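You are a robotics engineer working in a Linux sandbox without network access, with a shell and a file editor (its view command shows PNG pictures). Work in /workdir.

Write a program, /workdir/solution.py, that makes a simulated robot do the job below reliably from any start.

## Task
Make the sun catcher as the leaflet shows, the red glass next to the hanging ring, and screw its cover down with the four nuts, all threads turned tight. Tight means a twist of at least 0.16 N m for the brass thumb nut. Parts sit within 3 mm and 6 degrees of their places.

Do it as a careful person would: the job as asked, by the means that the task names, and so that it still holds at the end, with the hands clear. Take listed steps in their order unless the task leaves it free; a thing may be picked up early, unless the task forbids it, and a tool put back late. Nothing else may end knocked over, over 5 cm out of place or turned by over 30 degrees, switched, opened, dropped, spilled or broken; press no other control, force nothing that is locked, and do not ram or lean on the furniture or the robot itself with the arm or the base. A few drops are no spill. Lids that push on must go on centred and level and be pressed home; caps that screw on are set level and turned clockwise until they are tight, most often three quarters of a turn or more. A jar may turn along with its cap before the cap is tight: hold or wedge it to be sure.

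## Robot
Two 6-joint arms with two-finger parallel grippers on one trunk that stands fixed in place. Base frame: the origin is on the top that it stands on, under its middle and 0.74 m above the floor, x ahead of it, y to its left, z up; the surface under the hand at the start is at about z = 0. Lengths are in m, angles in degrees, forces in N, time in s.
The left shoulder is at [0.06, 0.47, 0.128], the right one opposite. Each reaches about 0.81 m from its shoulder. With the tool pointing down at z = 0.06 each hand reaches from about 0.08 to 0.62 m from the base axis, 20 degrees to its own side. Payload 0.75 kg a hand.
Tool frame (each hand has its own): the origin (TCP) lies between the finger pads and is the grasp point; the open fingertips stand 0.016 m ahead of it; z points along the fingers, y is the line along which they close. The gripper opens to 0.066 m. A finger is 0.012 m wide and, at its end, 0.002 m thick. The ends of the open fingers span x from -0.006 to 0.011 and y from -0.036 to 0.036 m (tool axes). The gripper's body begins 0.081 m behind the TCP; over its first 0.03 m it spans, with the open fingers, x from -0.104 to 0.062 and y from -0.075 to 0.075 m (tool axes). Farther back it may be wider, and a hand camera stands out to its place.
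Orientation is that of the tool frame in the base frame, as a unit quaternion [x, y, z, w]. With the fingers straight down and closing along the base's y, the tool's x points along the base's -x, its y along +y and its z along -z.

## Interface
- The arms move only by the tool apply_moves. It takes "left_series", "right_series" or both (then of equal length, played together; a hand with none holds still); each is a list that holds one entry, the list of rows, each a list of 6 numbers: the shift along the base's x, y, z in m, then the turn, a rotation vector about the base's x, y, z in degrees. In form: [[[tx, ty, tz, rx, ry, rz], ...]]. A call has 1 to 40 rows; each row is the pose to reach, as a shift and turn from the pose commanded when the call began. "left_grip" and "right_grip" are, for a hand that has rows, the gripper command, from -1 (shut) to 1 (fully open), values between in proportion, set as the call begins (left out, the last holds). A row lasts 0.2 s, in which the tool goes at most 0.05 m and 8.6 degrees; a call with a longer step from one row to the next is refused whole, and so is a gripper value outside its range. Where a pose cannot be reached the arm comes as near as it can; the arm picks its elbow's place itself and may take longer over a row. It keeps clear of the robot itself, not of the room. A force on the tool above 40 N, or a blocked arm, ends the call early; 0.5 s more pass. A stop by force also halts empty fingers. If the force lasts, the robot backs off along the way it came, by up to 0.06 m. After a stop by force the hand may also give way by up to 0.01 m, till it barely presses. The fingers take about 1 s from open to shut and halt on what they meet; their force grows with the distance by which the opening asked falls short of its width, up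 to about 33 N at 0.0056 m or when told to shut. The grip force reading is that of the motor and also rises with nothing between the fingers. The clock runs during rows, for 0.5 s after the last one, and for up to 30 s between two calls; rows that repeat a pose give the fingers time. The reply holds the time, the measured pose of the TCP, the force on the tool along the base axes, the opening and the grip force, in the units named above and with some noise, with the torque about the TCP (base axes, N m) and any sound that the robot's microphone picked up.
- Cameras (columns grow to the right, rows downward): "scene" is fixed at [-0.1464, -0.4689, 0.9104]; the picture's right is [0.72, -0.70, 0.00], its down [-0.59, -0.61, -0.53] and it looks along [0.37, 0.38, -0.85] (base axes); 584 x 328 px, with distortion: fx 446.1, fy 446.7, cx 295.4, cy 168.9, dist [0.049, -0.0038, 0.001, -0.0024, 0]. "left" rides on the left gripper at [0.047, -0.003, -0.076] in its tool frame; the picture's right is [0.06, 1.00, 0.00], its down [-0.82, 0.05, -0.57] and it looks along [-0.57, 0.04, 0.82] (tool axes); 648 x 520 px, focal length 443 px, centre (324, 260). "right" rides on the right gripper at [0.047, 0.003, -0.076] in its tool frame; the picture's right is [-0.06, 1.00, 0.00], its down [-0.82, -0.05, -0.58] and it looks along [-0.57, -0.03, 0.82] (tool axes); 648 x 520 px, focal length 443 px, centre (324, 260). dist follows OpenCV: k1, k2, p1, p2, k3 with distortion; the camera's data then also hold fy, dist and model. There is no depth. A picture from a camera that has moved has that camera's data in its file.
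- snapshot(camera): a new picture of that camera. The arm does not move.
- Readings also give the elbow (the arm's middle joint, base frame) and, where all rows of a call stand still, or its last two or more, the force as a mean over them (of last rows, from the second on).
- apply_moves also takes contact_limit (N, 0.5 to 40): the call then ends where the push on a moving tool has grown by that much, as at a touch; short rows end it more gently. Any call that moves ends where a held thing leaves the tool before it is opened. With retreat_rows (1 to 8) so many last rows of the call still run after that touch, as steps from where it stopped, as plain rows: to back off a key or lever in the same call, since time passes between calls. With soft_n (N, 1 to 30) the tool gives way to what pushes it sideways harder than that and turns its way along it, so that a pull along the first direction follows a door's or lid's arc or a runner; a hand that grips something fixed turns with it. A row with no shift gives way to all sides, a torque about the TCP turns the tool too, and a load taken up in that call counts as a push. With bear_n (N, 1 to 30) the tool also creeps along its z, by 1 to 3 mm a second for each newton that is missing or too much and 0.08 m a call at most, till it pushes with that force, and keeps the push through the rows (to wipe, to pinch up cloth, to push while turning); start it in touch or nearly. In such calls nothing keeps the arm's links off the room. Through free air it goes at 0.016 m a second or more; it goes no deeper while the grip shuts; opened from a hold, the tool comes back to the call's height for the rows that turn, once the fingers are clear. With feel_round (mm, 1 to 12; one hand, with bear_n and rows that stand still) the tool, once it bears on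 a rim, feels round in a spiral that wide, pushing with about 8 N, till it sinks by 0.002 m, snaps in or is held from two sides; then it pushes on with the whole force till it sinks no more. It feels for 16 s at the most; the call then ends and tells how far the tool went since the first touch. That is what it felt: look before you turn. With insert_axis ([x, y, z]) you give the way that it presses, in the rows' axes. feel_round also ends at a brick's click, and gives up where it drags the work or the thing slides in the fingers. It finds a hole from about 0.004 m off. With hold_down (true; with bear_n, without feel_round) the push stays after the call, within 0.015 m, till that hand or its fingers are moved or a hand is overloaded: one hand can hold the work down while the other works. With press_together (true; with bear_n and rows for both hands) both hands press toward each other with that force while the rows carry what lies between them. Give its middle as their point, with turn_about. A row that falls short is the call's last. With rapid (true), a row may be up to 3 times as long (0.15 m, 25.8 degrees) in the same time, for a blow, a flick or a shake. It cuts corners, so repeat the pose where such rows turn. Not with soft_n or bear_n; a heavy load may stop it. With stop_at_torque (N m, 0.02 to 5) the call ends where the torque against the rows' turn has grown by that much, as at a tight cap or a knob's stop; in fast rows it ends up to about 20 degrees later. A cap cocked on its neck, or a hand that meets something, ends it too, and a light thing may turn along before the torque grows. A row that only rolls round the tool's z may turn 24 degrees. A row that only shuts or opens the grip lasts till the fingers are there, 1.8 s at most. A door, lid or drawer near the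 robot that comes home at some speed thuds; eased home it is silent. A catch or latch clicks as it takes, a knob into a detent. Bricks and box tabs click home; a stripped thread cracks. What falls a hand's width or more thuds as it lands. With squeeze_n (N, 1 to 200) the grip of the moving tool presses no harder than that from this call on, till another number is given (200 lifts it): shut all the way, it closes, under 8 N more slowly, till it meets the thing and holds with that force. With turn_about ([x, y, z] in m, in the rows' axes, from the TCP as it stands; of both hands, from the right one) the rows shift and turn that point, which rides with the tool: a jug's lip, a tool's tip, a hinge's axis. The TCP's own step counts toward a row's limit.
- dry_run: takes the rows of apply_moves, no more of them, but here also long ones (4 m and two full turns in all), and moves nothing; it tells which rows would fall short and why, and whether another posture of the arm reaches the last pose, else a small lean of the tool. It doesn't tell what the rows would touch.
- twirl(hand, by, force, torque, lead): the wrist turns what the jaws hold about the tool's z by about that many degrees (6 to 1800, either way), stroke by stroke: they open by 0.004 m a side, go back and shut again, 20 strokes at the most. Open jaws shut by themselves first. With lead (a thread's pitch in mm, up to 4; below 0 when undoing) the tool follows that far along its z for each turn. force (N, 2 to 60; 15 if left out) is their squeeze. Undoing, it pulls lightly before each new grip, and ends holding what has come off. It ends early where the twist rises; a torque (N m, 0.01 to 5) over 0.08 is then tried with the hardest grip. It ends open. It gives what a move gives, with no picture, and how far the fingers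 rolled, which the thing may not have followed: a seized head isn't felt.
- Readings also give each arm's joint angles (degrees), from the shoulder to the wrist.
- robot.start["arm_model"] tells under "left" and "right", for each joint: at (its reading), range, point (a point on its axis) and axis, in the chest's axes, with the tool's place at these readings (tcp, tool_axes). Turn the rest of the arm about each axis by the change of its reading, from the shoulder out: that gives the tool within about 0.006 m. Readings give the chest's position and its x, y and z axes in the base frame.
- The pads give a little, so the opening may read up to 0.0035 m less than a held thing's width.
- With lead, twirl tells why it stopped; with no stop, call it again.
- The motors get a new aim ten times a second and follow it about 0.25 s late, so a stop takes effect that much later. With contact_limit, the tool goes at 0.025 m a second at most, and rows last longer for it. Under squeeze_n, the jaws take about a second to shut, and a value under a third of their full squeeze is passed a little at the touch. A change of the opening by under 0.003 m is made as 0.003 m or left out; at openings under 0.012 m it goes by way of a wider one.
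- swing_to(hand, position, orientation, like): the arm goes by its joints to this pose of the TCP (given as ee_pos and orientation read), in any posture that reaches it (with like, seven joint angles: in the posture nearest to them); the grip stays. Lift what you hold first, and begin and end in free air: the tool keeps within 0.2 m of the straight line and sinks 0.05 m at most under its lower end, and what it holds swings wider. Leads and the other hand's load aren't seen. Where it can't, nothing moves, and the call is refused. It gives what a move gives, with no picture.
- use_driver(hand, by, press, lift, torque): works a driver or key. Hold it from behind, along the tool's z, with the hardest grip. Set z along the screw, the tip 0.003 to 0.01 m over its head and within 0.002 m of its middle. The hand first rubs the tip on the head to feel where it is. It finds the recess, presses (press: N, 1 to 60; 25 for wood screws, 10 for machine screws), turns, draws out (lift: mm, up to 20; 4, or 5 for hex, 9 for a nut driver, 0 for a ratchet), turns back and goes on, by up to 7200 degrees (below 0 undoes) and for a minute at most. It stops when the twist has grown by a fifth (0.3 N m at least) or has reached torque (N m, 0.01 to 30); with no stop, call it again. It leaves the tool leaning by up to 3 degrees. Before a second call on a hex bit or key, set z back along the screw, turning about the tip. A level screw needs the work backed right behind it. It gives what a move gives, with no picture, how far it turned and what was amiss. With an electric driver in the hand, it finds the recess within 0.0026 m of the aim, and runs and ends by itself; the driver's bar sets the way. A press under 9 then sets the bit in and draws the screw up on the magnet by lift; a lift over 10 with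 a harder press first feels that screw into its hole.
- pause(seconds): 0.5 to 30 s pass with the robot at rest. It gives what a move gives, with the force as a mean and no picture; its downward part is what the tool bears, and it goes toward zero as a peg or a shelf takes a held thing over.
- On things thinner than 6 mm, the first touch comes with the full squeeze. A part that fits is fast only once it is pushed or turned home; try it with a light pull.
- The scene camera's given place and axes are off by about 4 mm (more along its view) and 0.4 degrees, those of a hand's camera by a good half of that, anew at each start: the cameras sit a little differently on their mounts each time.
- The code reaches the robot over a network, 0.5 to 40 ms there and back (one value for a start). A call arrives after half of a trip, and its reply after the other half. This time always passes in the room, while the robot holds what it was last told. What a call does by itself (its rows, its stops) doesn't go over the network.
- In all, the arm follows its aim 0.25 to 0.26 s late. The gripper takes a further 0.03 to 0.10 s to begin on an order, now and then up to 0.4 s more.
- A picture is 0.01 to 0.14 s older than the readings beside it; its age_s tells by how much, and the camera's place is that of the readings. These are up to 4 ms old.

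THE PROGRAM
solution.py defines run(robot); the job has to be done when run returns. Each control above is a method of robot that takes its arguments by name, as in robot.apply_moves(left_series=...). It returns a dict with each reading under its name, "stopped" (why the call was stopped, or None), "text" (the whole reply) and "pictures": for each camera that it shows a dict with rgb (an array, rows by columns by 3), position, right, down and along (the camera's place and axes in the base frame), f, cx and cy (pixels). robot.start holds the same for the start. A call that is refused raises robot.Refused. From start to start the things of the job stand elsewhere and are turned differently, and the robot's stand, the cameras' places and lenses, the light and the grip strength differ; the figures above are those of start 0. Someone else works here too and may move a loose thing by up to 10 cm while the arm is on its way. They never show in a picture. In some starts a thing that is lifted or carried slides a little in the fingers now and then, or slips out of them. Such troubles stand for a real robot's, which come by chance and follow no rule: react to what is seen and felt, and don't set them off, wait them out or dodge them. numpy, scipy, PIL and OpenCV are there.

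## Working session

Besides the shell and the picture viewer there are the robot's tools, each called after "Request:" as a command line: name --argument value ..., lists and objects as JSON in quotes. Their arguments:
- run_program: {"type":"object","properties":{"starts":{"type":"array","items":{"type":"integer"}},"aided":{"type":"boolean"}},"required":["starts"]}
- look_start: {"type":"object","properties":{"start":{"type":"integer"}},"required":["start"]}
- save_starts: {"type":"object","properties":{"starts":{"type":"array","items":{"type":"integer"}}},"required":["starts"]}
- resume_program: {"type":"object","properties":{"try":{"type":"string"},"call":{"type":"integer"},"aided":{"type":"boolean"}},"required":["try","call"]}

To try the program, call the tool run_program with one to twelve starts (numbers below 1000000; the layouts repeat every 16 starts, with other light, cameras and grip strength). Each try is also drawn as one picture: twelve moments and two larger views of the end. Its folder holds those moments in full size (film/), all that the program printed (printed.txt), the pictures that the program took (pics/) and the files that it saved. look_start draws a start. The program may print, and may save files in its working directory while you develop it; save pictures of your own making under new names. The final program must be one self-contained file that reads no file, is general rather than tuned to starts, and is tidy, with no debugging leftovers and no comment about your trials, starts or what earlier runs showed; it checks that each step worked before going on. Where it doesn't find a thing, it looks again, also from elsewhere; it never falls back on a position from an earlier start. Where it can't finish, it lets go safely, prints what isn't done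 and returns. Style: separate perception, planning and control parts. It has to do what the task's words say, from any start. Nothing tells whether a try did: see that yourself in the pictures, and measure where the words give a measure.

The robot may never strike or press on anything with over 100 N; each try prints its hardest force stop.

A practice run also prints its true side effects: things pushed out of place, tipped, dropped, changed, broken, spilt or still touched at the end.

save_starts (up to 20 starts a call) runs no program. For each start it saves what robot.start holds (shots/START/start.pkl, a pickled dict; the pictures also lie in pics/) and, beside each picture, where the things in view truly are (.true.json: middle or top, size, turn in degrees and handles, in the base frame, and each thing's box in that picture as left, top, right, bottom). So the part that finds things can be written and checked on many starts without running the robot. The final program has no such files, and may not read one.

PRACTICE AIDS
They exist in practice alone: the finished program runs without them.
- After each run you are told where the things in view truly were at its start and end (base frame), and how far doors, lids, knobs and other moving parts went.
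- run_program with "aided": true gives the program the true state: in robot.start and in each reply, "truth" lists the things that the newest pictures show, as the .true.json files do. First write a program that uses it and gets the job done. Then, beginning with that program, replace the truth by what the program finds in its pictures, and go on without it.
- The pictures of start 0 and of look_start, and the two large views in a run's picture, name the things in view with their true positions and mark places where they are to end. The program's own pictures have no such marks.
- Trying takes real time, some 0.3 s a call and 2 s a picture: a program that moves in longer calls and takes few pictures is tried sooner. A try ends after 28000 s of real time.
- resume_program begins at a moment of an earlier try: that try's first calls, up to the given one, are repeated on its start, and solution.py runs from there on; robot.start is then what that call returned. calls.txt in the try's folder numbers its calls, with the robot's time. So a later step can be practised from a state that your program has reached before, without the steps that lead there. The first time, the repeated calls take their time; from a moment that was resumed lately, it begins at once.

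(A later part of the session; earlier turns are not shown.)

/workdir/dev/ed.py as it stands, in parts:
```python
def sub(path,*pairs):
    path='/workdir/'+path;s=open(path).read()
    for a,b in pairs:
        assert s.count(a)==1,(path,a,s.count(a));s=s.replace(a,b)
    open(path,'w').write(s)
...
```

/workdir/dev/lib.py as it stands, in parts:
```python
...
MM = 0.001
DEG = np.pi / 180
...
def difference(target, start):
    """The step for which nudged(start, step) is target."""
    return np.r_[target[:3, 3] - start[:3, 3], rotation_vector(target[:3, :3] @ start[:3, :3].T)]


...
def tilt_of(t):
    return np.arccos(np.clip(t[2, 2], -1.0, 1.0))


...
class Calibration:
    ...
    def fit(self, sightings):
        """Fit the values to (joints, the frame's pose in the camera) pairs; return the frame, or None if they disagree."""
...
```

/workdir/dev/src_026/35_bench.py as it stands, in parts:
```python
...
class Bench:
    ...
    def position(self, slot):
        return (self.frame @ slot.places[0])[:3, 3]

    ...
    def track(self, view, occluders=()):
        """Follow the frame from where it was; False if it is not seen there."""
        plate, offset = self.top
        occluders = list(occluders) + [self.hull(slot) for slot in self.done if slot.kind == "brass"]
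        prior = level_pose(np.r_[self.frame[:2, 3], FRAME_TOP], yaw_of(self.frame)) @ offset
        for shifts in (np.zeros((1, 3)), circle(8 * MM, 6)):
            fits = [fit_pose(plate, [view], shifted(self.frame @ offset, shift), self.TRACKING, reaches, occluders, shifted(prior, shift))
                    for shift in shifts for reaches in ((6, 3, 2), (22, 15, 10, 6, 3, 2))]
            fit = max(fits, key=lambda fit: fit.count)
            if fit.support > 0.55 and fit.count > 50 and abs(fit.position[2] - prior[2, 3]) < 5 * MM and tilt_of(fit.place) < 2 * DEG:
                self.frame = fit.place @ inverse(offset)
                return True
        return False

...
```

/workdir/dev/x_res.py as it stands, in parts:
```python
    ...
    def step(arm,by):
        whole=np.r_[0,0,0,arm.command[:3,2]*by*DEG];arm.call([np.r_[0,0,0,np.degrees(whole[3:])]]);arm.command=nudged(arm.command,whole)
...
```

```bash
cd /workdir; cat dev/ed.py; grep -n "cannot reach" -B14 -A12 runs/026_start39/trace.txt | cut -c1-210 | head -60; cat src/50_control.py
```

```text
def sub(path,*pairs):
    path='/workdir/'+path;s=open(path).read()
    for a,b in pairs:
        assert s.count(a)==1,(path,a,s.count(a));s=s.replace(a,b)
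    open(path,'w').write(s)
def between(path,a,b=None):
    s=open('/workdir/'+path).read();i=s.index(a);return s[i:s.index(b,i)] if b else s[i:]
647- 681 1024.3      = [53 280 8 y28 t2] 
648- 681 1024.3    = L [53 280 8 y28 t2] 
649- 681 1024.3    take L brass3 [53 280 8 y28 t2]
650- 683 1025.9      grip L 0.033 -> 33.8 
651- 683 1025.9      grasp L -> w 22 pitch -2 lean 0 room 26 stretch 190 stops 2 
652- 685 1028.4      refit #743 -> <-0.4 -0.0 0.0|-0.3 0.9 0.3> s0.94 v1.00 
653- 687 1029.5      settle L -> True [-0.  -0.   0.1] 
654- 688 1030.6      settle L -> True [ 0.3 -0.4 -0.6] 
655- 689 1031.8      grip L 0.000 -> 22.0 
656- 690 1033.5      refit #748 -> <0.3 -0.3 -0.2|2.2 2.6 1.1> s0.90 v0.76 
657- 690 1033.5    bring L brass3 L
658- 693 1038.2      refit #751 -> <-0.2 0.1 0.2|-1.5 -3.0 -2.3> s0.79 v0.78 
659- 693 1038.2    = [59 -59 21 y45 t0] 
660- 693 1038.2    enter L L [59 -59 21 y45 t0] 0.013
661: 693 1038.2    !! enter the left arm cannot reach [ 0.25 -0.09  0.06]
662: 693 1038.2  !! start_nut the left arm cannot reach [ 0.25 -0.09  0.06]
663- 693 1038.2  recover 
664- 693 1038.2    set_down L (297 -24 12)
665- 693 1038.2      resting_attitude  -> [0 0 7 y29 t1] 
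666- 698 1044.3      press L ->  F[-0. -0.  5.] 
667- 699 1045.4      grip L 0.033 -> 32.8 
668- 700 1047.0  start_nut brass3
669- 700 1047.0    seek brass3
670- 700 1047.0      examine R brass (180 40 7)
671- 708 1059.8        find_solid #763 #766 -> fit([182 43 5 y3 t2] s0.89 v1.00 n153) 
672- 708 1059.8        attitude_of_nut  -> [182 43 5 y-45 t2] 
673- 708 1059.8      = [182 43 5 y-45 t2] 
674- 708 1059.8    = R [182 43 5 y-45 t2] 
# ======================================================================
# Control: moving one arm
# ======================================================================


def in_rows(steps):
    return np.c_[steps[:, :3], np.degrees(steps[:, 3:])]


class Slack:
    """Where the soft joints come to rest against their command, learnt while moving.

    A joint rests at command + bias + sag * lever, less a friction against its last
    direction that grows with the lever.
    """

    SAG = np.array([0.0, 2.3, 1.7, 0.0, 0.0, 0.0]) * DEG
    FRICTION = np.array([0.3, 0.05, 0.1, 0.08, 0.08, 0.2]) * DEG
    LOADED_FRICTION = np.array([0.0, 1.2, 1.1, 0.0, 0.0, 0.0]) * DEG
    JITTER = np.array([0.14, 0.25, 0.28, 0.13, 0.23, 0.23]) * DEG

    def __init__(self):
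        self.state = np.c_[np.zeros(6), self.SAG, self.FRICTION, self.LOADED_FRICTION]
        self.covariance = np.array([np.diag([0.2, 1.5, 0.1, 0.5]) ** 2 * DEG ** 2] * 6)

    @staticmethod
    def terms(levers, directions):
        return np.c_[np.ones(6), levers, -directions, -directions * np.abs(levers)]

    def expected(self, levers, directions):
        return (self.state * self.terms(levers, directions)).sum(axis=1)

    def learn(self, levers, directions, rest):
        terms = self.terms(levers, directions)
        surprise = rest - self.expected(levers, directions)
        for j in np.flatnonzero(np.abs(directions) > 0.9):
            self.covariance[j, 0, 0] += (0.2 * self.JITTER[j]) ** 2
            spread = self.covariance[j] @ terms[j]
            gain = spread / (terms[j] @ spread + self.JITTER[j] ** 2)
            self.state[j] += gain * np.clip(surprise[j], -1.5 * DEG, 1.5 * DEG)
            self.covariance[j] -= np.outer(gain, spread)


class Arm:
    """One arm, addressed by the true pose of its tool."""

    MAX_ROWS = 40
    TWIST_STEP = 12 * DEG

    def __init__(self, robot, side):
        self.robot, self.side = robot, side
        self.kin = Kinematics(robot.start, side)
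        self.model = Calibration(self.kin, robot.start["pictures"][side], side)
        self.slack = Slack()
        self.q = self.kin.home.copy()
        self.load = None
        self.frictions = []
        self.read(robot.start)
        self.lose_track()

    # ---- readings

    def read(self, reply):
        self.reply = reply
        self.opening = reply[self.side + "_grip_width"]
        self.squeeze = reply[self.side + "_grip_force"]
        self.force = np.array(reply.get(self.side + "_mean force", reply[self.side + "_wrist_force"]))
        self.torque = np.array(reply[self.side + "_ft_torque"])
        q = np.radians(reply[self.side + "_joint angles"])[self.kin.JOINTS]
        tool = pose(reply[self.side + "_ee_pos"], Rotation.from_quat(reply[self.side + "_orientation"]).as_matrix())
        rough, jacobian = self.kin.jacobian(q)
        weights = 1 / np.array([0.1 * MM] * 3 + [0.06 * DEG] * 3)
        rows = np.vstack([jacobian * weights[:, None], np.eye(6) / (0.06 * DEG)])
        wanted = np.r_[difference(tool, rough) * weights, np.zeros(6)]
        self.q = q + np.linalg.lstsq(rows, wanted, rcond=None)[0]
        return reply

    @property
    def tool(self):
        return self.model.tool(self.q)

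    @property
    def wrist(self):
        return self.kin.clockwise * self.q[5]

    @property
    def twist(self):
        """The torque against a clockwise roll, with the wrist's own friction in it."""
        return -self.torque @ self.tool[:3, 2]

    def order(self, control, **arguments):
        try:
            return self.read(control(**arguments))
        except self.robot.Refused as refusal:
            raise Trouble(f"the {self.side} arm refused: {refusal}") from None

    def look(self):
        picture = self.robot.snapshot(camera=self.side)["pictures"][self.side]
        self.q = self.model.joints_of_picture(picture, self.q)
        return View(picture, self.model, self.q.copy(), self.opening)

    def hulls(self, view):
        """What this hand hides in a view of the other hand's camera."""
        if view.model is self.model:
            return []
        fingers = [finger_corners(self.opening + grow, side) for side in (-1, 1) for grow in (-4 * MM, 4 * MM)]
        return [apply(self.tool, corners) for corners in fingers + [HAND]]

    # ---- free motion

    def lose_track(self):
        """The robot has changed the commanded pose by itself: go on from a guess at it."""
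        self.command = self.kin.forward(self.q - self.slack.expected(self.kin.levers(self.q), np.zeros(6)))
        self.synced = False

    def sync(self):
        """Make the commanded pose known again. Only in free air."""
        aim = self.q - self.slack.expected(self.kin.levers(self.q), np.zeros(6))
        tool = self.kin.forward(aim)
        like = np.zeros(7)
        like[self.kin.JOINTS] = np.degrees(aim)
        self.order(self.robot.swing_to, hand=self.side, position=tool[:3, 3].tolist(), like=like.tolist(),
                   orientation=Rotation.from_matrix(tool[:3, :3]).as_quat().tolist())
        self.command, self.synced = tool, True

    def trace(self, postures, step):
        """Joint rows through the postures, at most step apart and easing out at the end."""
        rows, first = [], self.q
        for last in postures:
            probe = [self.kin.forward(self.kin.between(first, last, s)) for s in np.linspace(0, 1, 5)]
            steps = np.array([difference(b, a) for a, b in itertools.pairwise(probe)])
            length = 4 * max(np.linalg.norm(steps[:, :3], axis=1).max(),
                             np.linalg.norm(steps[:, 3:], axis=1).max() * step / (6.5 * DEG), 1e-6)
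            count = int(np.ceil(length / step))
            shares = list(np.arange(1, count + 1) / count)
            if last is postures[-1]:
                shares[-1:-1] = [1 - rest / length for rest in (12 * MM, 5 * MM, 1.5 * MM) if rest < 0.7 * length / count]
            rows += [self.kin.between(first, last, s) for s in shares]
            first = last
        return rows

    def aims(self, rows):
        """Commands that bring the joints to these rows, and the joints' last directions."""
        commands, directions, reached = [], np.zeros(6), self.q.copy()
        for q in rows:
            travel = q - reached
            moving = np.abs(travel) > 0.06 * DEG
            directions = np.where(moving, np.sign(travel), directions)
            reached = np.where(moving, q, reached)
            commands.append(self.kin.forward(q - self.slack.expected(self.kin.levers(q), directions)))
        return commands, directions

    def send(self, commands, **options):
        """Play commanded poses; the command is unknown afterward if the call ended early."""
        spaced, last = [], self.command
        for command in commands:
            step = difference(command, last)
            count = int(max(np.linalg.norm(step[:3]) / 0.048, np.linalg.norm(step[3:]) / (8.4 * DEG))) + 1
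            spaced += [nudged(last, step * (i + 1) / count) for i in range(count)]
            last = command
        while spaced:
            count = min(len(spaced), self.MAX_ROWS)
            while np.abs(np.diff([difference(c, self.command)[3:] for c in spaced[:count]], axis=0)).max(initial=0) > 1:
                count -= 1
            steps = np.array([difference(c, self.command) for c in spaced[:count]])
            if not self.call(in_rows(steps), **options):
                return False
            self.command, spaced = spaced[count - 1], spaced[count:]
        return True

    def can_follow(self, postures):
        """Ask the robot whether it would get through these postures."""
        rows = self.trace(postures, 0.05)
        steps = np.array([difference(c, self.command) for c in self.aims(rows[::-1][::len(rows) // 30 + 1][::-1])[0]])
        for last, step in itertools.pairwise(steps[:, 3:]):
            if np.linalg.norm(step - last) > np.pi:
                step -= 2 * np.pi * unit(step)
        try:
            reply = self.robot.dry_run(**{self.side + "_series": [in_rows(steps).tolist()]})
        except self.robot.Refused:
            return False
        return "fall short" not in reply["text"]

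    def call(self, rows, opening=None, **options):
        """Play rows; False if the call ended early."""
        options[self.side + "_series"] = [np.asarray(rows, float).tolist()]
        if opening is not None:
            options[self.side + "_grip"] = float(np.clip(2 * opening / FULL_OPENING - 1, -1, 1))
        self.order(self.robot.apply_moves, **options)
        if self.reply["stopped"] or "out of reach" in self.reply["text"]:
            self.lose_track()
            return False
        return True

    def follow(self, postures, step=0.03, free=True, **options):
        """Move through joint postures. free says that nothing is touched on the way."""
        if free and not self.synced:
            self.sync()
        rows = self.trace(postures, step)
        commands, directions = self.aims(rows)
        if not self.send(commands, **options):
            raise Trouble(f"the {self.side} arm was stopped: {self.reply['stopped'] or 'out of reach'}")
        if free:
            commanded = self.kin.solve(self.command, self.q)
            self.slack.learn(self.kin.levers(self.q), directions, self.q - commanded)

    def move(self, *targets, **options):
        """Move the tool through true poses."""
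        postures, q = [], self.q
        for target in targets:
            q = self.model.posture(target, q, 0.05)
            if q is None:
                raise Trouble(f"the {self.side} arm cannot reach {np.round(target[:3, 3], 3)}")
            postures.append(q)
        self.follow(postures, **options)

    def settle(self, target, tolerance, tries=4, **options):
        """Move to target until each tool axis is within its tolerance."""
        for _ in range(tries):
            self.move(target, **options)
            if np.all(np.abs(apply(inverse(target), self.tool[:3, 3])) < tolerance):
                return True
        return False

    # ---- in touch with things

    def grip(self, opening, **options):
        self.call(np.zeros((2, 6)), opening=opening, **options)

    @property
    def holds(self):
        return self.load is not None and self.opening > 5 * MM

    def press(self, rows=3, **options):
        """Bear down where the tool is."""
        self.call(np.zeros((rows, 6)), **options)
        self.lose_track()

    def sink(self, depth):
        """Straight down from where the tool is, slowly."""
        if depth > 1 * MM:
            self.move(shifted(self.tool, -depth * UP), step=0.004, free=False)

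    def roll(self, by, pace, sink=0.0, **options):
        """Turn the wrist alone, clockwise from above if by is above 0; True if a torque ends that early."""
        whole = np.r_[-sink * UP, self.command[:3, 2] * by]
        if self.call(in_rows(np.linspace(0, 1, int(abs(by) / pace) + 2)[1:, None] * whole), **options):
            self.command = nudged(self.command, whole)
        return "torque" in (self.reply["stopped"] or "")

    def wind(self, wrist):
        """Bring the wrist to this angle. Only in free air."""
        if not self.synced:
            self.sync()
        if abs(wrist - self.wrist) > 5 * DEG:
            self.roll(wrist - self.wrist, 20 * DEG)

    def feel_friction(self):
        """Roll on a little in free air, to learn the wrist's own friction."""
        for _ in range(2):
            self.roll(self.TWIST_STEP, self.TWIST_STEP / 2.9)
            self.frictions.append(self.twist)

    def twists(self, last):
        """The twist beyond the wrist's own friction after each short roll, up to this wrist angle or till the grip is lost."""
        width = self.opening
        while self.wrist + self.TWIST_STEP < last:
            self.roll(self.TWIST_STEP, self.TWIST_STEP / 2.9)
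            if self.opening < width - 1.5 * MM:
                return
            yield self.twist - np.mean(self.frictions)

    def rise(self, height):
        """Straight up, slowly at first."""
        marks = [mark for mark in (4 * MM, 12 * MM, 24 * MM, 40 * MM) if mark < height - 2 * MM]
        self.call([[0, 0, z, 0, 0, 0] for z in marks + [height]])
        self.lose_track()

    def let_go(self, spare=8 * MM, height=55 * MM):
        self.load = None
        self.grip(self.opening + spare)
        self.rise(height)
```

```bash
cd /workdir; cat src/40_planning.py
```

```text
# ======================================================================
# Planning: where to look from, how to grip and which way to go
# ======================================================================

SAFE_HEIGHT = 50 * MM  # fingers and their load cross the table above this
EASY_REACH = 0.57  # from a shoulder to its wrist, seen from above
WANTED_ROOM, LEAST_ROOM = 25 * MM, 6 * MM

# Stances of a hand that looks at a point: how far behind it, how high, and its pitch.
WIDE = [(0.09, 0.22, 0), (0.18, 0.17, -18), (0.0, 0.21, 18)]
NEAR = [(0.03, 0.15, 0), (0.1, 0.13, -18)]
CLOSE = [(0.015, 0.09, 0), (0.05, 0.085, -22), (-0.015, 0.09, 22), (0.08, 0.075, -40)]
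ASIDE = [(0.2, 0.11, -28), (0.22, 0.14, -22)]


def hand_points():
    """Points on the outside of the gripper's body and wrist, in the tool frame."""
    points = [circle(0.04, 8, z) for z in (-0.17, -0.24)]
    for (low, high), half, z in itertools.product([(-0.104, 0.075)], [0.028], (-0.081, -0.12)):
        points += [np.linspace((low, y, z), (high, y, z), 8) for y in (-half, 0.0, half)]
    for y, z in itertools.product((-0.075, 0.075), (-0.081, -0.11)):
        points.append(np.linspace((-0.04, y, z), (0.04, y, z), 5))
    return np.concatenate(points)


HAND = hand_points()
FINGERS = np.concatenate([finger_corners(0.045, side) for side in (-1, 1)])


@dataclass(frozen=True)
class Grip:
    """A pose of the tool in a part's axes, the width between the fingers, and what speaks against it."""

    tool: np.ndarray
    width: float
    cost: float


@dataclass(frozen=True)
class Part:
    """A kind of part as the hands see it.

    The fingers open by spare more than a grip is wide. The part goes into its slot only from
    a hand that leans by less than lean against it.
    """

    kind: str
    shape: object
    spare: float
    lean: float
    grips: list


@dataclass
class Load:
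    """A part in the fingers, its pose in the tool frame, and where it lay."""

    part: Part
    held: np.ndarray
    origin: np.ndarray = None

    def corners(self, tool):
        return apply(tool @ self.held, self.part.shape.corners)

    @property
    def fits(self):
        """Whether the part can go into its slot as it is held; a wedge has to be held by its parallel faces."""
        square = self.part.kind not in WEDGES or abs(self.held[1, 0]) > 0.9
        return square and -self.held[2, 2] > np.cos(self.part.lean)


def grips_at(point, turns, width, pad=PAD_MIDDLE, pitches=(0, 10, -10, 20, -20, 30, -30), beyond=0.0):
    """Grips with the fingertips this far beyond point, and the place pad along the tool's x on it."""
    return [Grip(hand_pose(point, turn, pitch * DEG) @ pose((-pad, 0, beyond - FINGER_TIP)), width, abs(pitch) / 10)
            for turn, pitch in itertools.product(turns, pitches)]


def corner_grips(tips):
    """Grips on a slanting face of a wedge and on the corner across from it, for where there is little room."""
    outer = SOLIDS["red"].corners[1:3] * [1, 1, 0]
    grips = []
    for sign, (corner, opposite) in ((1, outer), (-1, outer[::-1])):
        across = heading(sign * (EIGHTH / 2 + np.pi / 2))
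        width = (opposite - corner) @ across
        grips += grips_at(tips + corner + across * width / 2, sign * EIGHTH / 2 + np.array([0, np.pi]), width)
    return grips


def make_parts():
    """The parts and their grips. The steeply pitched ones are for a part that has fallen over."""
    square, eighths, twelfths = np.array([0.5, -0.5]) * np.pi, np.arange(8) * EIGHTH, np.arange(12) * 30 * DEG
    tips, middle, fallen = (GLASS_HEIGHT / 2 - 8 * MM) * UP, np.zeros(3), (-62, 54, -74, 66, -86, 78)
    wedge, sun, nut = WEDGE_OUTER - WEDGE_INNER, 2 * SUN_APOTHEM, 2 * NUT_RADIUS
    wedge_grips = grips_at(tips, square, wedge) + corner_grips(tips) + grips_at(middle, square, wedge, pitches=fallen, beyond=-MM)
    sun_grips = grips_at(tips, eighths, sun) + grips_at(middle, eighths, sun, pitches=fallen, beyond=4 * MM)
    nut_grips = (grips_at((NUT_HEIGHT / 2 - 9 * MM) * UP, twelfths, nut, pad=0.0)
                 + grips_at(middle, twelfths, nut, pitches=(*fallen, -92, 86, -146, 138), beyond=2 * MM))
    hub_grips = [grip for angle in eighths[[0, 3, 4, 7]] + EIGHTH / 2
                 for grip in grips_at(heading(angle) * 27.5 * MM - 9 * MM * UP, square + angle, 18 * MM, pitches=[0])]
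    parts = [Part(colour, SOLIDS[colour], 11 * MM, 23 * DEG, wedge_grips) for colour in WEDGES]
    parts += [Part("amber", SOLIDS["amber"], 11 * MM, 23 * DEG, sun_grips), Part("brass", SOLIDS["brass"], 11 * MM, 6 * DEG, nut_grips),
              Part("cover", COVER, 16 * MM, 23 * DEG, hub_grips)]
    return {part.kind: part for part in parts}


PARTS = make_parts()


def crowding(room):
    return max(0.0, 1 - room / WANTED_ROOM) * 6


class Planner:
    """Chooses poses and routes that the arms reach and that keep the hands off everything."""

    def __init__(self, arms, bench):
        self.arms, self.bench = arms, bench
        self.posts = [((0.0, 0.0), 0.05, 0.08), ((0.0, 0.0), 0.035, 2.0)]
        for arm in arms:
            self.posts += [(arm.kin.shoulder[:2], 0.09, 0.08), (arm.kin.shoulder[:2], 0.06, 0.19)]

    # ---- room and reach

    def distance(self, points):
        """How near the points come to the mast, the arms' bases and the leaflet."""
        gaps = [np.maximum(np.linalg.norm(points[:, :2] - middle, axis=1) - radius, points[:, 2] - top)
                for middle, radius, top in self.posts]
        if self.bench.leaflet is not None:
            x, y, z = apply(inverse(self.bench.leaflet), points).T
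            lean = np.arctan2(LEAFLET_DEPTH / 2, LEAFLET_HEIGHT)
            face = (np.abs(x - LEAFLET_DEPTH / 2) - LEAFLET_DEPTH / 2) * np.cos(lean) + z * np.sin(lean)
            gaps.append(np.maximum(face, np.abs(y) - LEAFLET_WIDTH / 2 - 0.01))
        return np.min(gaps, axis=0)

    @property
    def clutter(self):
        """The height of what may still lie about on the table."""
        return 0.015 if COVER_SLOT in self.bench.done else 0.03

    def room(self, tool, load=None):
        body, rest = apply(tool, HAND), [apply(tool, FINGERS)] + ([load.corners(tool)] if load else [])
        floor = self.clutter
        if self.bench.frame is not None:
            floor = np.where(np.linalg.norm(body[:, :2] - self.bench.frame[:2, 3], axis=1) < RING_CIRCLE, STUD_TOP, floor)
        return min(self.distance(np.concatenate([body] + rest)).min(), (body[:, 2] - floor).min())

    @staticmethod
    def stretch(arm, point):
        return flat_distance(arm.kin.shoulder, point)

    def arm_for(self, position, goal=None, empty=False):
        """The arm that gets at position; of two that do, the one nearer to goal."""
        goal = position if goal is None else goal
        arms = [arm for arm in self.arms if not (empty and arm.load)]
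        return min(arms, key=lambda arm: (max(self.stretch(arm, position), EASY_REACH), self.stretch(arm, goal)))

    @staticmethod
    def raised(tool, load=None):
        lowest = min(apply(tool, FINGERS)[:, 2].min(), load.corners(tool)[:, 2].min() if load else np.inf)
        return shifted(tool, max(0.0, SAFE_HEIGHT - lowest) * UP)

    @staticmethod
    def parking(arm):
        side = np.sign(arm.kin.shoulder[1])
        return hand_pose(arm.kin.shoulder * [1, 1, 0] + [0.24, -0.13 * side, 0.08 if arm.load else 0.17], -side * 35 * DEG)

    # ---- routes

    @staticmethod
    def postures(arm, tools, margin):
        result, q = [], arm.q
        for tool in tools:
            q = arm.model.posture(tool, q, margin)
            if q is None:
                return None
            result.append(q)
        return result

    def route(self, arm, target, margin):
        """Postures that lead up, across and down to target, or None."""
        load = arm.load
        first, last = self.raised(arm.tool, load), self.raised(target, load)
        ends = self.postures(arm, [last, target], margin)
        if ends is None:
            return None
        ends = (self.postures(arm, [first], 0.0) or [arm.q]) + ends
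        side, height = np.sign(arm.kin.shoulder[1]), max(first[2, 3], last[2, 3], 0.09)
        ways = [[]]
        for x, y in ((0.27, 0.2), (0.27, 0.1), (0.3, 0.3)):
            hub = arm.model.posture(hand_pose((x, y * side, height), -side * 50 * DEG), arm.q)
            if hub is not None:
                arrive, leave = (np.r_[hub[:5], end[5]] for end in ends[:2])
                ways += [[(arrive + leave) / 2], [arrive, leave]]
        wanted = min(WANTED_ROOM, self.room(first, load), self.room(last, load)) - 4 * MM
        best, most = None, -np.inf
        for way in ways:
            stops = [ends[0], *way, ends[1]]
            room = min(self.room(arm.model.tool(arm.kin.between(a, b, share)), load)
                       for a, b in itertools.pairwise(stops) for share in np.linspace(0, 1, 14))
            if room > most:
                best, most = stops, room
            if room >= wanted:
                break
        if most < min(wanted, LEAST_ROOM):
            return None
        stops = [arm.q] + best + [ends[2]]
        return [b for a, b in itertools.pairwise(stops) if np.abs(b - a).max() > 0.2 * DEG] or [ends[2]]

    def first_feasible(self, arm, options, margin=1.0):
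        """Of (choice, tool poses) options, the first choice that the arm can carry out, and the route to it."""
        trials = 0
        for choice, tools in options:
            onward = self.postures(arm, tools, margin)
            route = self.route(arm, tools[0], margin) if onward else None
            if route:
                if arm.can_follow(route + onward[1:]):
                    return choice, route
                trials += 1
                if trials > 80:
                    break
        raise Trouble(f"the {arm.side} hand finds no way there")

    # ---- looking

    def viewpoint(self, arm, point, stances, unlike=(), facing=None):
        """The route to a pose that shows point, from another side than the views in unlike."""
        out = np.arctan2(*(point - arm.kin.shoulder)[1::-1])
        facing = out if facing is None else facing
        options = []
        for (rank, (back, height, pitch)), yaw in itertools.product(enumerate(stances), facing + np.arange(18) * 20 * DEG):
            tool = hand_pose(np.r_[point[:2], height] - back * heading(yaw), yaw, pitch * DEG)
            room = self.room(tool, arm.load)
            alike = sum(max(0.0, 1 - abs(wrap(yaw - np.arctan2(*-view.tool[1::-1, 0]))) / (60 * DEG)) for view in unlike)
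            if room > LEAST_ROOM + 5 * MM and self.stretch(arm, apply(tool, -0.2 * UP)) > 0.13:
                options.append((abs(wrap(yaw - facing)) + 1.5 * rank + 5 * alike + crowding(room - 0.01), tool))
        options.sort(key=lambda option: option[0])
        return self.first_feasible(arm, ((None, [tool]) for _, tool in options))[1]

    def search_spots(self, near):
        """Points that between them show all of the table within reach, the nearest first."""
        spots = [np.array([x, y, 0.0]) for x in (0.03, 0.22, 0.41) for y in np.arange(-3, 4) * 0.17]
        spots = [spot for spot in spots if self.distance(spot[None])[0] > 0.02]
        return sorted(spots, key=lambda spot: flat_distance(spot, near))

    # ---- gripping and placing

    def placings(self, arm, load, places, reach=EASY_REACH):
        """(cost, place) for the places to which the arm can easily bring its load, the best first."""
        result = []
        for place in places:
            tool = place @ inverse(load.held)
            wrist = apply(tool, -0.2 * UP)
            room, stretch = self.room(tool, load), self.stretch(arm, wrist)
            if room > LEAST_ROOM and stretch < reach:
                twist = abs(wrap(np.arctan2(*-tool[1::-1, 0]) - np.arctan2(*(wrist - arm.kin.shoulder)[1::-1])))
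                if twist < 160 * DEG:
                    result.append((crowding(room) + twist / 3 + 10 * max(0.0, stretch - 0.5), place))
        return sorted(result, key=lambda placing: placing[0])

    def grasp(self, arm, part, lying, places, failed):
        """A grip on the part where it lies, and the route: if possible one that serves to place it, and unlike the failed ones."""
        options = []
        for grip in part.grips:
            tool, load = lying @ grip.tool, Load(part, inverse(grip.tool))
            before = tool @ pose((0, 0, -16 * MM))
            room = min(self.room(tool), self.room(before))
            if room > LEAST_ROOM and abs(tool[2, 1]) < np.sin(32 * DEG):
                placings = self.placings(arm, load, places) if load.fits else []
                alike = sum(np.linalg.norm(difference(grip.tool, other.tool)[3:]) < 25 * DEG for other in failed)
                cost = grip.cost + crowding(room) + 8 * tool[2, 1] ** 2 + abs(difference(tool, arm.tool)[5]) / 5 + 5 * alike
                inward = shifted(tool, 2 * MM * unit((arm.kin.shoulder - tool[:3, 3]) * [1, 1, 0]))
                options.append((cost + (placings[0][0] if placings else 8), grip, [before, tool, inward]))
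        options.sort(key=lambda option: option[0])
        return self.first_feasible(arm, (option[1:] for option in options))

    def placing(self, arm, places):
        """The best of the places for the arm's load and the route to above it."""
        options = []
        for _, place in self.placings(arm, arm.load, places, EASY_REACH + 0.012):
            tool = place @ inverse(arm.load.held)
            options.append((place, [self.raised(tool, arm.load), tool]))
        return self.first_feasible(arm, options)

    def resting_attitude(self, load):
        """The load's pose on the table at the origin, as nearly upright as the hand can lean."""
        places = []
        for pitch in np.radians(np.arange(-42, 35, 2)):
            attitude = pose(turn=(hand_pose(UP, 0.0, pitch) @ load.held)[:3, :3])
            place = shifted(attitude, -apply(attitude, load.part.shape.corners)[:, 2].min() * UP)
            if apply(place @ inverse(load.held), HAND)[:, 2].min() > self.clutter + LEAST_ROOM + MM:
                places.append(place)
        return min(places, key=tilt_of)

    def resting_places(self, arm, goal):
        """Poses on bare table for the arm's load, from which the arm that suits goal can take it."""
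        attitude, taker = self.resting_attitude(arm.load), self.arm_for(goal)
        radius = np.linalg.norm(arm.load.part.shape.corners[:, :2], axis=1).max() + 12 * MM
        spots, bare = self.bench.bare_spots()
        others = [(self.bench.frame[:3, 3], PLATE_RADIUS)] + [(lead.position, 0.025) for lead in self.bench.leads]
        for middle, size in others:
            bare = np.minimum(bare, np.linalg.norm(spots[:, :2] - middle[:2], axis=1) - size)
        room = self.distance(spots + 0.1 * UP)
        own, taken = (np.linalg.norm(spots[:, :2] - each.kin.shoulder[:2], axis=1) for each in (arm, taker))
        cost = (40 * np.maximum(0, radius + 0.015 - bare) + 30 * np.maximum(0, 0.12 - room) + 10 * (taken > EASY_REACH - 0.005)
                + 20 * np.maximum(0, np.maximum(own, taken) - 0.53) + np.linalg.norm(spots - goal, axis=1))
        fit = np.flatnonzero((bare > radius) & (room > 0.07) & (own < EASY_REACH - 0.005) & (own > 0.2))
        for i in fit[np.argsort(cost[fit])][:12]:
            yield [level_pose(spots[i], k * 30 * DEG) @ attitude for k in range(12)]
        yield [arm.load.origin]

    # ---- turning a nut

    @staticmethod
    def astride(middle, tool):
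        """The upright pose, facing as tool does, with the fingertips beside a nut whose middle is there."""
        return hand_pose(middle + (FINGER_TIP - 2 * MM) * UP, np.arctan2(*-tool[1::-1, 0]))

    def sweep(self, arm, middle, span):
        """Two wrist angles, up to span apart, between which the hand can turn above a nut, and the route to there."""
        tool = self.astride(middle, arm.tool)
        angles = np.radians(np.arange(-165, 166, 15))
        postures = (arm.model.posture(tool @ pose(turn=turn * UP), arm.q, 0.3) for turn in (0.0, np.pi))
        q = next((q for q in postures if q is not None), None)
        if q is None:
            raise Trouble(f"the {arm.side} hand does not reach the stud")
        tools = [arm.model.tool(arm.kin.rolled(q, angle)) for angle in angles]
        rooms = np.array([self.room(tool) for tool in tools])
        options = []
        for first, last in itertools.combinations(range(len(angles)), 2):
            turn, room = angles[last] - angles[first], rooms[first:last + 1].min()
            if (last - first) % 3 == 1 and 50 * DEG < turn < span + DEG and room > LEAST_ROOM:
                rank = (turn < 90 * DEG, room < 2 * LEAST_ROOM, first - last, abs(angles[first] - arm.wrist))
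                options.append((rank, angles[[first, last]], [self.raised(tools[first])] + tools[first:last:3] + [tools[last]]))
        options.sort(key=lambda option: option[0])
        return self.first_feasible(arm, (option[1:] for option in options), 0.3)

    def spare_roll(self, arm):
        """How far the wrist can turn clockwise from where it is, half a turn at most."""
        for turn in np.radians(np.arange(10, 181, 10)):
            q = arm.kin.rolled(arm.q, arm.wrist + turn)
            if not arm.kin.allowed(q) or self.room(arm.model.tool(q)) < WANTED_ROOM:
                break
        return turn - 10 * DEG
```

```bash
cd /workdir; python - <<'E'
import sys;sys.path.insert(0,'dev')
from ed import *
sub('src/35_bench.py',('''        """Follow the frame from where it was; False if it is not seen there."""
''','''        """Follow the frame from where it was; False if it is not seen there.

        In the cover's shadow it shows few edges, which will do if they are just where they were.
        """
'''),('''            if fit.support > 0.55 and fit.count > 50 and abs(fit.position[2] - prior[2, 3]) < 5 * MM and tilt_of(fit.place) < 2 * DEG:
''','''            step = difference(fit.place, self.frame @ offset)
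            unmoved = np.linalg.norm(step[:3]) < 1 * MM and abs(step[5]) < 0.6 * DEG
            level = abs(fit.position[2] - prior[2, 3]) < 5 * MM and tilt_of(fit.place) < 2 * DEG
            if fit.support > (0.4 if unmoved else 0.55) and fit.count > 50 and level:
'''))
E
python dev/build.py dev/x_trace.py; cat dev/tight.py; cat dev/creep.py; python dev/tight.py 026_start30 026_start35 026_start42 026_start39 | cut -c1-200 | head -120
```

```text
import sys,pickle,numpy as np,re
W=lambda x,p=360:(x+p/2)%p-p/2
def state(o,side):
    T=o.get('truth') or [];p=np.array(o[side+'_ee_pos'])
    N=[t for t in T if 'nut' in t['name']];C=[t for t in T if 'cover' in t['name']]
    if not N or not C: return None
    return min(N,key=lambda t:np.linalg.norm(np.array(t['centre'])[:2]-p[:2])),C[0]
for name in sys.argv[1:]:
    st,log=pickle.load(open(f'/workdir/runs/{name}/log.pkl','rb'))
    marks=[(int(l.split()[0]),l.split()[3][-1]) for l in open(f'/workdir/runs/{name}/trace.txt') if re.match(r' *\d+ +[\d.]+ +tighten brass',l)]
    if not marks: continue
    print('==',name);line='';fr={'left':[],'right':[]};Y={};prev=None;held=False;last=None
    for e in log:
        if e['kind']!='call' or e['n']<=marks[0][0] or e['name']!='apply_moves': continue
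        k=e['args'];o=e['reply'];side='left' if 'left_series' in k else 'right'
        rows=np.array(k[side+'_series'][0]);g=k.get(side+'_grip');s=state(o,side);m=[x for x in marks if x[0]<e['n']][-1]
        if g==-1:
            if m!=last: line+='\n%d n%s%s g%.0f'%(e['n'],m[1],side[0],o[side+'_grip_force'])
            rel=W(s[0]['yaw']-s[1]['yaw']) if s else None
            line+=' |%s'%('%+.0f|'%-W(rel-Y[m[1]]) if s and m[1] in Y else '')
            last=m;prev=s;held=True
        elif g is not None: held=False
        elif 11<abs(rows[-1,5])<13 and len(rows)==3:
            t=o[side+'_ft_torque'][2]
            if not held: fr[side].append(t);continue
            d=''
            if s and prev:
                a=-W(s[0]['yaw']-prev[0]['yaw']-s[1]['yaw']+prev[1]['yaw']);c=-W(s[1]['yaw']-prev[1]['yaw'])
                Y[m[1]]=W(s[0]['yaw']-s[1]['yaw'])
                d=("'" if a>=7 else '`' if a>=3 else '')+('c%.0f'%c if abs(c)>=3 else '')
            line+=' %.0f%s%s'%(100*(t-np.mean(fr[side])),d,'!' if o[side+'_grip_width']<.015 else '');prev=s
    print(line[1:])
import sys,pickle,numpy as np,re
W=lambda x,p=360:(x+p/2)%p-p/2
for name in sys.argv[1:]:
    st,log=pickle.load(open(f'/workdir/runs/{name}/log.pkl','rb'));last={};back={i:0 for i in range(4)};g=0;t0=None;rel=None;free=0
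    marks=[int(l.split()[0]) for l in open(f'/workdir/runs/{name}/trace.txt') if re.match(r' *\d+ +[\d.]+ +(tighten|make_snug) brass',l)]
    if not marks: continue
    for e in log:
        if e['kind']!='call' or e['n']<marks[0] or e['name']=='dry_run': continue
        o=e['reply'];T=o.get('truth') or [];C=[t for t in T if 'cover' in t['name']];F=[t for t in T if 'frame' in t['name']]
        if not C: continue
        c=C[0];k=e['args'];side='left' if 'left_series' in k or k.get('hand')=='left' or k.get('camera')=='left' else 'right'
        if side+'_ee_pos' in o: p=np.array(o[side+'_ee_pos']);g=max(g,o[side+'_grip_force'])
        if F: rel=W(c['yaw']-F[0]['yaw'],90)
        for t in T:
            if 'nut' in t['name'] and t['centre'][2]>.028:
                d=np.array(t['centre'])-c['centre'];i=int((np.degrees(np.arctan2(d[1],d[0]))-c['yaw'])%360//90);y=W(t['yaw']-c['yaw'])
                touched=np.linalg.norm(p[:2]-t['centre'][:2])<.03
                if i in last and not touched and not last[i][1]: back[i]+=-W(y-last[i][0])
                last[i]=(y,touched)
    print(name,'grip %.0f'%g,'creep',[round(b) for b in back.values()],'cover-frame yaw',rel,'visits',len(marks))
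== 026_start30
809 n0l g33 | 6' -1' 4' 8' 6' 2' 5' 10' 12' 16' 16' 18' 10` 14 |+1| 9
848 n2r g33 | 14' 16' 23' 17' 23' 20' 27'
867 n1l g33 | 3' -0' 5' 5' 2' 6' 21' 27'
889 n3r g34 | 6' 1' 2' 8' 5' 4' 6' 2' 10' 2' 11' 18' 19' 24' |-0| 3 35`
926 n0l g33 |-0| 10 12' 13' 16' 20' 22' 24' 24' 30'
947 n2r g33 |-1| 12 20 20 1 30
966 n1l g33 |-0| 28
979 n3r g33 |-1| 22' 16` 25 30'
995 n0l g33 |-1| 15 28
1009 n2r g33 |-0| 17 18 32
1025 n1l g33 |-0| 34
1038 n3r g32 |-0| 8 31`
== 026_start35
978 n0r g33 | 0' 4' -2' 1' 4' 3' 5' 4' 6' 2' 4' 4' 15' 20' |-0| 24 30'
1015 n2l g33 | 14' 20' 18' 24' 26` 12 29`
1034 n1r g33 | 3' 1' 3' 1' 4' 2' 3' 3' 2' 0' -5' 1' 5' 8' |-0| 9` 20 26' 22' 10 21 29`
1079 n3l g33 | 8' 11' 18' 19' 15` 8 16` 14'
1099 n0r g33 |-20| 10' 21` 19` 9 23 21` 6
1118 n2l g33 |-51| 4' 4' 14' 7' 20' 18' 23` 7` 19` 22`
1140 n1r g33 |-38| 6` 21' 23' 25` 16` 15 27`
1159 n3l g33 |-38| 5' 10' 8' 15` 13` 14` 12` 13` 25` 27`
1181 n0r g33 |-27| 14` 19` 13` 9 17` 18' 9`
1201 n2l g32 |-65| 8' 4' 11' 8` 5` 18' 20' 18` 4 30
1224 n1r g33 |-54| 2' 15' 15' 14` 7 18` 28`
1244 n3l g33 |-57| 11' 10' 22' 26' 20` 11 24` 22`
1262 n0l g33 |-36| 16 21 29`
1276 n2l g33 |-26| 4' 17' 17' 29`
1292 n1r g33 |-11| 31
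1306 n3l g33 |-14| 16 22` 24` 21 26 24`
1322 n0l g33 |-3| 23 17 30
1337 n2l g33 |-5| 30`
1352 n1r g33 |-1| 27
1365 n3l g34 |-4| 26` 12 17 27
== 026_start42
802 n0r g22 | 3' 0' -1' 3' 0' 8' 3' 12' 8' 11' 8' 6' 14' 7 |-0| 16' 14` 2 26
842 n2l g23 | 12' 10 22` 20' 26' 16 20 30`
860 n1l g23 | 6' 4' 4' 2' 6' 4' 2' 8' 1' 3' 5' 1' 10' 14' |-0| 11 15` 15` 7 14 15` 5 15 14 7 5 |-0| 20 9 4 17 12 11
923 n3r g23 | 9 13' 22' 10` 7 21` 15` 14`
941 n0r g23 |-29| 4 8` 9' 7` 5` 9 17` 12` 4 10` 7 4 7 6 |-0| 6 -4 17
981 n2l g23 |-42| 3` 11 18' 17` 3 20` 14` 8`
999 n1l g23 |-27| 7 9` 12' 14` 9 16 8 9 19` 8 13 17 6 21
1025 n3r g22 |-42| 14` 8' 20' 14' 4` 3 14` 16' 4` 11 1` |-1| 14 8 8 23
1061 n0r g23 |-33| 17 13` 11 18 14` 11
1079 n2l g23 |-16| 2' 12' 17' 22' 20' 11 14 18`
1097 n1l g23 |-23| 15 8 20 8 20 15 4 24
1117 n3r g23 |-10| 13` 18' 9 14 16` 11 11 15 12 9 20
1139 n0r g23 |-1| 10 21 14 4 23 10 19
1158 n2l g23 |-11| 8` 12 17' 10` 3 17` 14 9
1176 n1l g23 |-0| 19 9 22 14 10 17
1194 n3r g23 |-7| 5 -0 19` 12 10 23 9 11
1214 n0r g23 |-0| 17 14 19 1 21 -0
1232 n2l g23 |-6| 17` 11` 5 16 12 5
1248 n1l g23 |-0| 23 12 16 12 4 25
1267 n3r g23 |-4| 20 8 3 21 12 14
1284 n0r g23 |-1| 19 3 19 9 16 17
1302 n2l g24 |-6| 14 18` 12 15 16 9 20
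1319 n1l g24 |+1| 22 10 10 15 5 23
1338 n3r g23 |-4| 12 19 11 23 13 1 20
1355 n0r g23 |-0| 18 7 22 12 12 23
1374 n2l g23 |-7| 1 19 12 4 19 12 9
1391 n1l g23 |+1| 20 11 1 26 11 13
1407 n3l g23 |-3| 20 12 11 16 10 17
== 026_start39
791 n0r g33 | -4' -2' -0' -2' -3' -6' -3' -1' 6' 2' 8' 6' 6' 6' |-0| 16' 22' 20` 4 26
831 n2l g33 | 20' 15` 20 30'
845 n1l g33 | 3' -2' 1' 2' 7' 10' 4' 6' 3' 5' 6' 12' 6' 8` |-0| 17' 15` 13 29`
885 n3r g33 | 16' 22' 22' 8' 12' 12' 8'
902 n0r g33 |-48| -4' 5' 2' 8' 7' 16' 20 15 -8 9 |-0| 19 28
938 n2l g33 |-50| 3' 3' 10' 15' 12' 20' 23` 15` 13 23' 26`
961 n1l g33 |-68| 3' 3' 8' 11' 14' 17' 11' 21` 11 32
985 n3r g33 |-51| 10' 16' 21' 7' 6` 6` 12` 13' 15' 23`
1006 n0r g33 |-57| 6' 12' 8' 7` 11` 17' 16` 14` 18` 11' 15'
1029 n2l g32 |-79| -5' 4' 4' 10' 1` 29`
1047 n1l g33 |-75| 1' 0' 8' 11` 5' 13' 13' 9` 4 24 3 20 6 |-0| 20 3 32
1084 n3r g32 |-56| 19` 6 13` 17' 10` 6`
1102 n0r g33 |-78| -2` 4` 10' 14' 9' 14` 8` 10` 21' 9' 6' 6 32
1129 n2l g33 |-84| 18' 22' 3' 9' 14` 15`
1145 n1l g33 |-68| 3' 2' 10' 32'
1161 n3r g33 |-51| 11' 17' 4' 2' 2' 3' 9' 15' 14` 28
1181 n0r g32 |-60| 19` 17` 8 26
1197 n2l g33 |-28| 1' 2' 7' 7' 6' 9' 21' 17` 30`
1216 n1l g33 |-22| 20 26
1230 n3r g32 |-7| 13` 15 34`
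1243 n0r g33 |-1| 17 28
1259 n2l g33 |-8| 14` 20' 32'
1274 n1l g33 |-2| 22 19 34`
1289 n3r g32 |-4| 24` 16 31
```

```bash
cd /workdir; R=$(ls runs | grep 026_); python dev/creep.py $R; python dev/tight.py 026_start31 026_start33 026_start34 026_start37 026_start38 026_start43 | cut -c1-160 | awk '/^==/{if(n)print b[(n-4)%4]"\n"b[(n-3)%4]"\n"b[(n-2)%4]"\n"b[(n-1)%4]; print; n=0; next}{b[n%4]=$0;n++}END{print b[(n-4)%4]"\n"b[(n-3)%4]"\n"b[(n-2)%4]"\n"b[(n-1)%4]}'; ls runs/026_start39; tail -30 runs/026_start39/printed.txt
```

```text
026_start30 grip 34 creep [0, 0, 0, -2] cover-frame yaw 0.0 visits 12
026_start31 grip 26 creep [1, 2, 0, -1] cover-frame yaw 0.0 visits 12
026_start32 grip 27 creep [-1, 1, 0, -1] cover-frame yaw 0.0 visits 17
026_start33 grip 32 creep [0, 0, 1, 1] cover-frame yaw 0.0 visits 12
026_start34 grip 34 creep [0, 0, 2, -1] cover-frame yaw -1.0 visits 12
026_start35 grip 34 creep [-68, -105, -150, -107] cover-frame yaw 0.0 visits 20
026_start37 grip 34 creep [1, 1, 0, 0] cover-frame yaw 0.0 visits 12
026_start38 grip 34 creep [0, -1, -1, 0] cover-frame yaw 0.0 visits 12
026_start39 grip 34 creep [-211, -203, -245, -177] cover-frame yaw 0.0 visits 24
026_start42 grip 24 creep [-64, -49, -93, -79] cover-frame yaw 0.0 visits 28
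026_start43 grip 33 creep [0, -1, -1, -1] cover-frame yaw 1.0 visits 12
== 026_start31
975 n0l g26 |-0| 8 27
989 n2r g26 |-0| 22' 13 25 28'
1005 n1l g26 |-0| 22 14 32
1020 n3r g26 |+1| 24 20` 8 25 17 18
== 026_start33
1021 n0r g31 |-0| 19 21 8 30
1038 n2l g31 |-0| 21' 9 24 28`
1054 n1r g31 |-0| 7 31
1068 n3l g31 |-0| 8 26
== 026_start34
988 n0l g33 |-0| 10 25 14 22 19 5 36
1006 n2l g33 |-0| 23` 36'
1018 n1l g33 |+1| 27
1033 n3r g33 |-0| 17 17 34`
== 026_start37
971 n0l g32 |+1| 37
984 n2r g33 |+1| 37'
998 n1l g33 |+1| 23 35
1012 n3r g34 |-0| 36`
== 026_start38
935 n0l g33 |-0| 18 27
949 n2r g33 |-0| 29'
962 n1l g33 |-0| 9 31
976 n3r g33 |-0| 16 27
== 026_start43
970 n0l g32 |-0| 25 14 23 22 3 31
988 n2r g32 |-0| 7 26` 18` 7 34
1005 n1l g32 |-0| 16 22 4 34
1021 n3r g32 |-0| 12 27
calls.txt
film
film.png
log.pkl
pics
printed.txt
solution.py
state_1019.pkl
state_1037.pkl
state_1074.pkl
state_1092.pkl
state_110.pkl
state_1117.pkl
state_1137.pkl
state_1151.pkl
state_1173.pkl
state_1187.pkl
state_1208.pkl
state_1220.pkl
state_1235.pkl
state_1247.pkl
state_1264.pkl
state_1279.pkl
state_1294.pkl
state_162.pkl
state_188.pkl
state_216.pkl
state_244.pkl
state_271.pkl
state_299.pkl
state_327.pkl
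state_356.pkl
state_360.pkl
state_392.pkl
state_455.pkl
state_511.pkl
state_544.pkl
state_593.pkl
state_620.pkl
state_675.pkl
state_730.pkl
state_781.pkl
state_821.pkl
state_837.pkl
state_84.pkl
state_875.pkl
state_894.pkl
state_927.pkl
state_951.pkl
state_973.pkl
state_997.pkl
trace.txt
put the nut on stud 4: the left arm cannot reach [ 0.25 -0.09  0.06]
The sun catcher is assembled and its nuts are tight.
```

```bash
cd /workdir; cat dev/series.py | head -30; cat > /tmp/c.py <<'E'
import sys,pickle,numpy as np,re
W=lambda x,p=360:(x+p/2)%p-p/2
name=sys.argv[1];a,b=int(sys.argv[2]),int(sys.argv[3])
st,log=pickle.load(open(f'/workdir/runs/{name}/log.pkl','rb'));last={};tot={i:0 for i in range(4)};prevline=None
for e in log:
    if e['kind']!='call' or not a<=e['n']<=b or e['name']=='dry_run': continue
    o=e['reply'];T=o.get('truth') or [];C=[t for t in T if 'cover' in t['name']];F=[t for t in T if 'frame' in t['name']]
    if not C: continue
    c=C[0];k=e['args'];side='left' if 'left_series' in k or k.get('hand')=='left' or k.get('camera')=='left' else 'right'
    Z={}
    for t in T:
        if 'nut' in t['name'] and t['centre'][2]>.028:
            i=int(t['name'][-1]) if t['name'][-1].isdigit() else int((np.degrees(np.arctan2(*(np.array(t['centre'])-c['centre'])[1::-1]))-c['yaw'])%360//90);y=W(t['yaw']-c['yaw'])
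            if i in last: tot[i]=tot.get(i,0)-W(y-last[i])
            last[i]=y;Z[i]=t['centre'][2]*1e3
    line=' '.join('%5.0f'%tot[i] for i in sorted(tot))
    if line!=prevline: print(e['n'],'%7.1f'%o.get('clock',0),e['name'][:5],side[0],'g%3.0f'%(o.get(side+'_grip_width',0)*1e3),line,'cz',c['centre'][2],'t',c['tilt'])
    prevline=line
E
python /tmp/c.py 026_start39 885 1010 | awk 'NR%2==1' | head -60
```

```text
import sys,pickle,numpy as np,re
W=lambda x,p=360:(x+p/2)%p-p/2
name=sys.argv[1];a,b=int(sys.argv[2]),int(sys.argv[3])
st,log=pickle.load(open(f'/workdir/runs/{name}/log.pkl','rb'))
for e in log:
    if e['kind']!='call' or not a<=e['n']<=b or e['name']=='dry_run': continue
    o=e['reply'];T=o.get('truth') or [];C=[t for t in T if 'cover' in t['name']];F=[t for t in T if 'frame' in t['name']]
    k=e['args'];side='left' if 'left_series' in k or k.get('hand')=='left' or k.get('camera')=='left' else 'right'
    if not C or side+'_ee_pos' not in o: continue
    c=C[0];p=np.array(o[side+'_ee_pos']);Y=['   .  ']*4
    for t in T:
        if 'nut' in t['name'] and t['centre'][2]>.028:
            d=np.array(t['centre'])-c['centre'];i=int((np.degrees(np.arctan2(d[1],d[0]))-c['yaw'])%360//90);y=W(t['yaw']-c['yaw'])
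            Y[i]='%4.0f%s%d'%(-y,'*' if np.linalg.norm(p[:2]-t['centre'][:2])<.03 else ' ',round(t['centre'][2]*1e3)%10)
    rows=k.get(side+'_series',[[]])[0]
    print(e['n'],side[0],'t%.0f'%o['clock'],'|'.join(Y),'c',np.round(np.array(c['centre'])*1e3).astype(int),int(c['yaw']),c['tilt'],'r%.0f'%(-rows[-1][5]) if rows else '','w%.0f'%(o[side+'_grip_width']*1e3),'F',np.round(o[side+'_wrist_force']).astype(int),'T%.2f'%o[side+'_ft_torque'][2])
885  1354.1 apply r g 21     0     0     0     0 cz 0.024 t 0
887  1356.5 apply r g 21     0     0    -1    20 cz 0.024 t 0
889  1358.8 apply r g 22    -2    -2    -7    41 cz 0.024 t 0
891  1361.1 apply r g 22    -8    -7    -8    59 cz 0.024 t 0
893  1364.0 apply r g 42   -16   -15    -8    63 cz 0.024 t 0
896  1366.3 swing r g 42   -21   -21    -8    57 cz 0.024 t 0
898  1371.8 apply r g 42   -29   -30    -8    48 cz 0.024 t 0
901  1374.7 apply r g 42   -32   -34    -8    44 cz 0.024 t 0
903  1377.3 apply r g 21   -24   -36    -7    42 cz 0.024 t 0
905  1379.9 apply r g 21    -4   -40   -12    37 cz 0.024 t 0
907  1382.3 apply r g 21    18   -44   -19    33 cz 0.024 t 0
909  1384.6 apply r g 22    30   -47   -22    32 cz 0.024 t 0
911  1386.9 apply r g 20    32   -49   -24    32 cz 0.024 t 0
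913  1390.1 apply r g 42    31   -50   -26    32 cz 0.024 t 0
924  1402.9 apply r g 21    31   -51   -28    33 cz 0.024 t 0
926  1406.1 apply r g 43    32   -51   -28    33 cz 0.024 t 0
939  1423.2 apply l g 22    29   -51   -17    34 cz 0.024 t 0
941  1425.5 apply l g 22    23   -51     7    37 cz 0.024 t 0
943  1427.8 apply l g 22    16   -51    30    37 cz 0.024 t 0
945  1430.1 apply l g 22    12   -51    45    37 cz 0.024 t 0
947  1432.5 apply l g 21    10   -51    51    37 cz 0.024 t 0
949  1434.8 apply l g 22    11   -51    62    37 cz 0.024 t 0
957     0.0 snaps l g  0    10   -68    62    37 cz 0.024 t 0
963  1454.6 apply l g 21     8   -48    58    38 cz 0.024 t 0
965  1456.9 apply l g 21     1   -28    50    36 cz 0.024 t 0
967  1459.2 apply l g 22    -3    -8    47    26 cz 0.024 t 0
969  1461.7 apply l g 22    -3     3    45    20 cz 0.024 t 0
971  1464.0 apply l g 22    -3     7    44    17 cz 0.024 t 0
985  1483.3 apply r g 22    -3     7    43    16 cz 0.024 t 0
987  1485.6 apply r g 22    -3     7    42    39 cz 0.024 t 0
989  1487.9 apply r g 22    -5     4    37    55 cz 0.024 t 0
991  1490.2 apply r g 21   -10     0    26    65 cz 0.024 t 0
993  1492.5 apply r g 22   -18    -6    22    81 cz 0.024 t 0
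995  1494.8 apply r g 22   -24   -12    21    94 cz 0.024 t 0
1006  1509.7 apply r g 22   -25   -14    21    91 cz 0.024 t 0
1008  1512.0 apply r g 22    -6   -21    20    84 cz 0.024 t 0
1010  1514.3 apply r g 22     4   -28    15    76 cz 0.024 t 0
```

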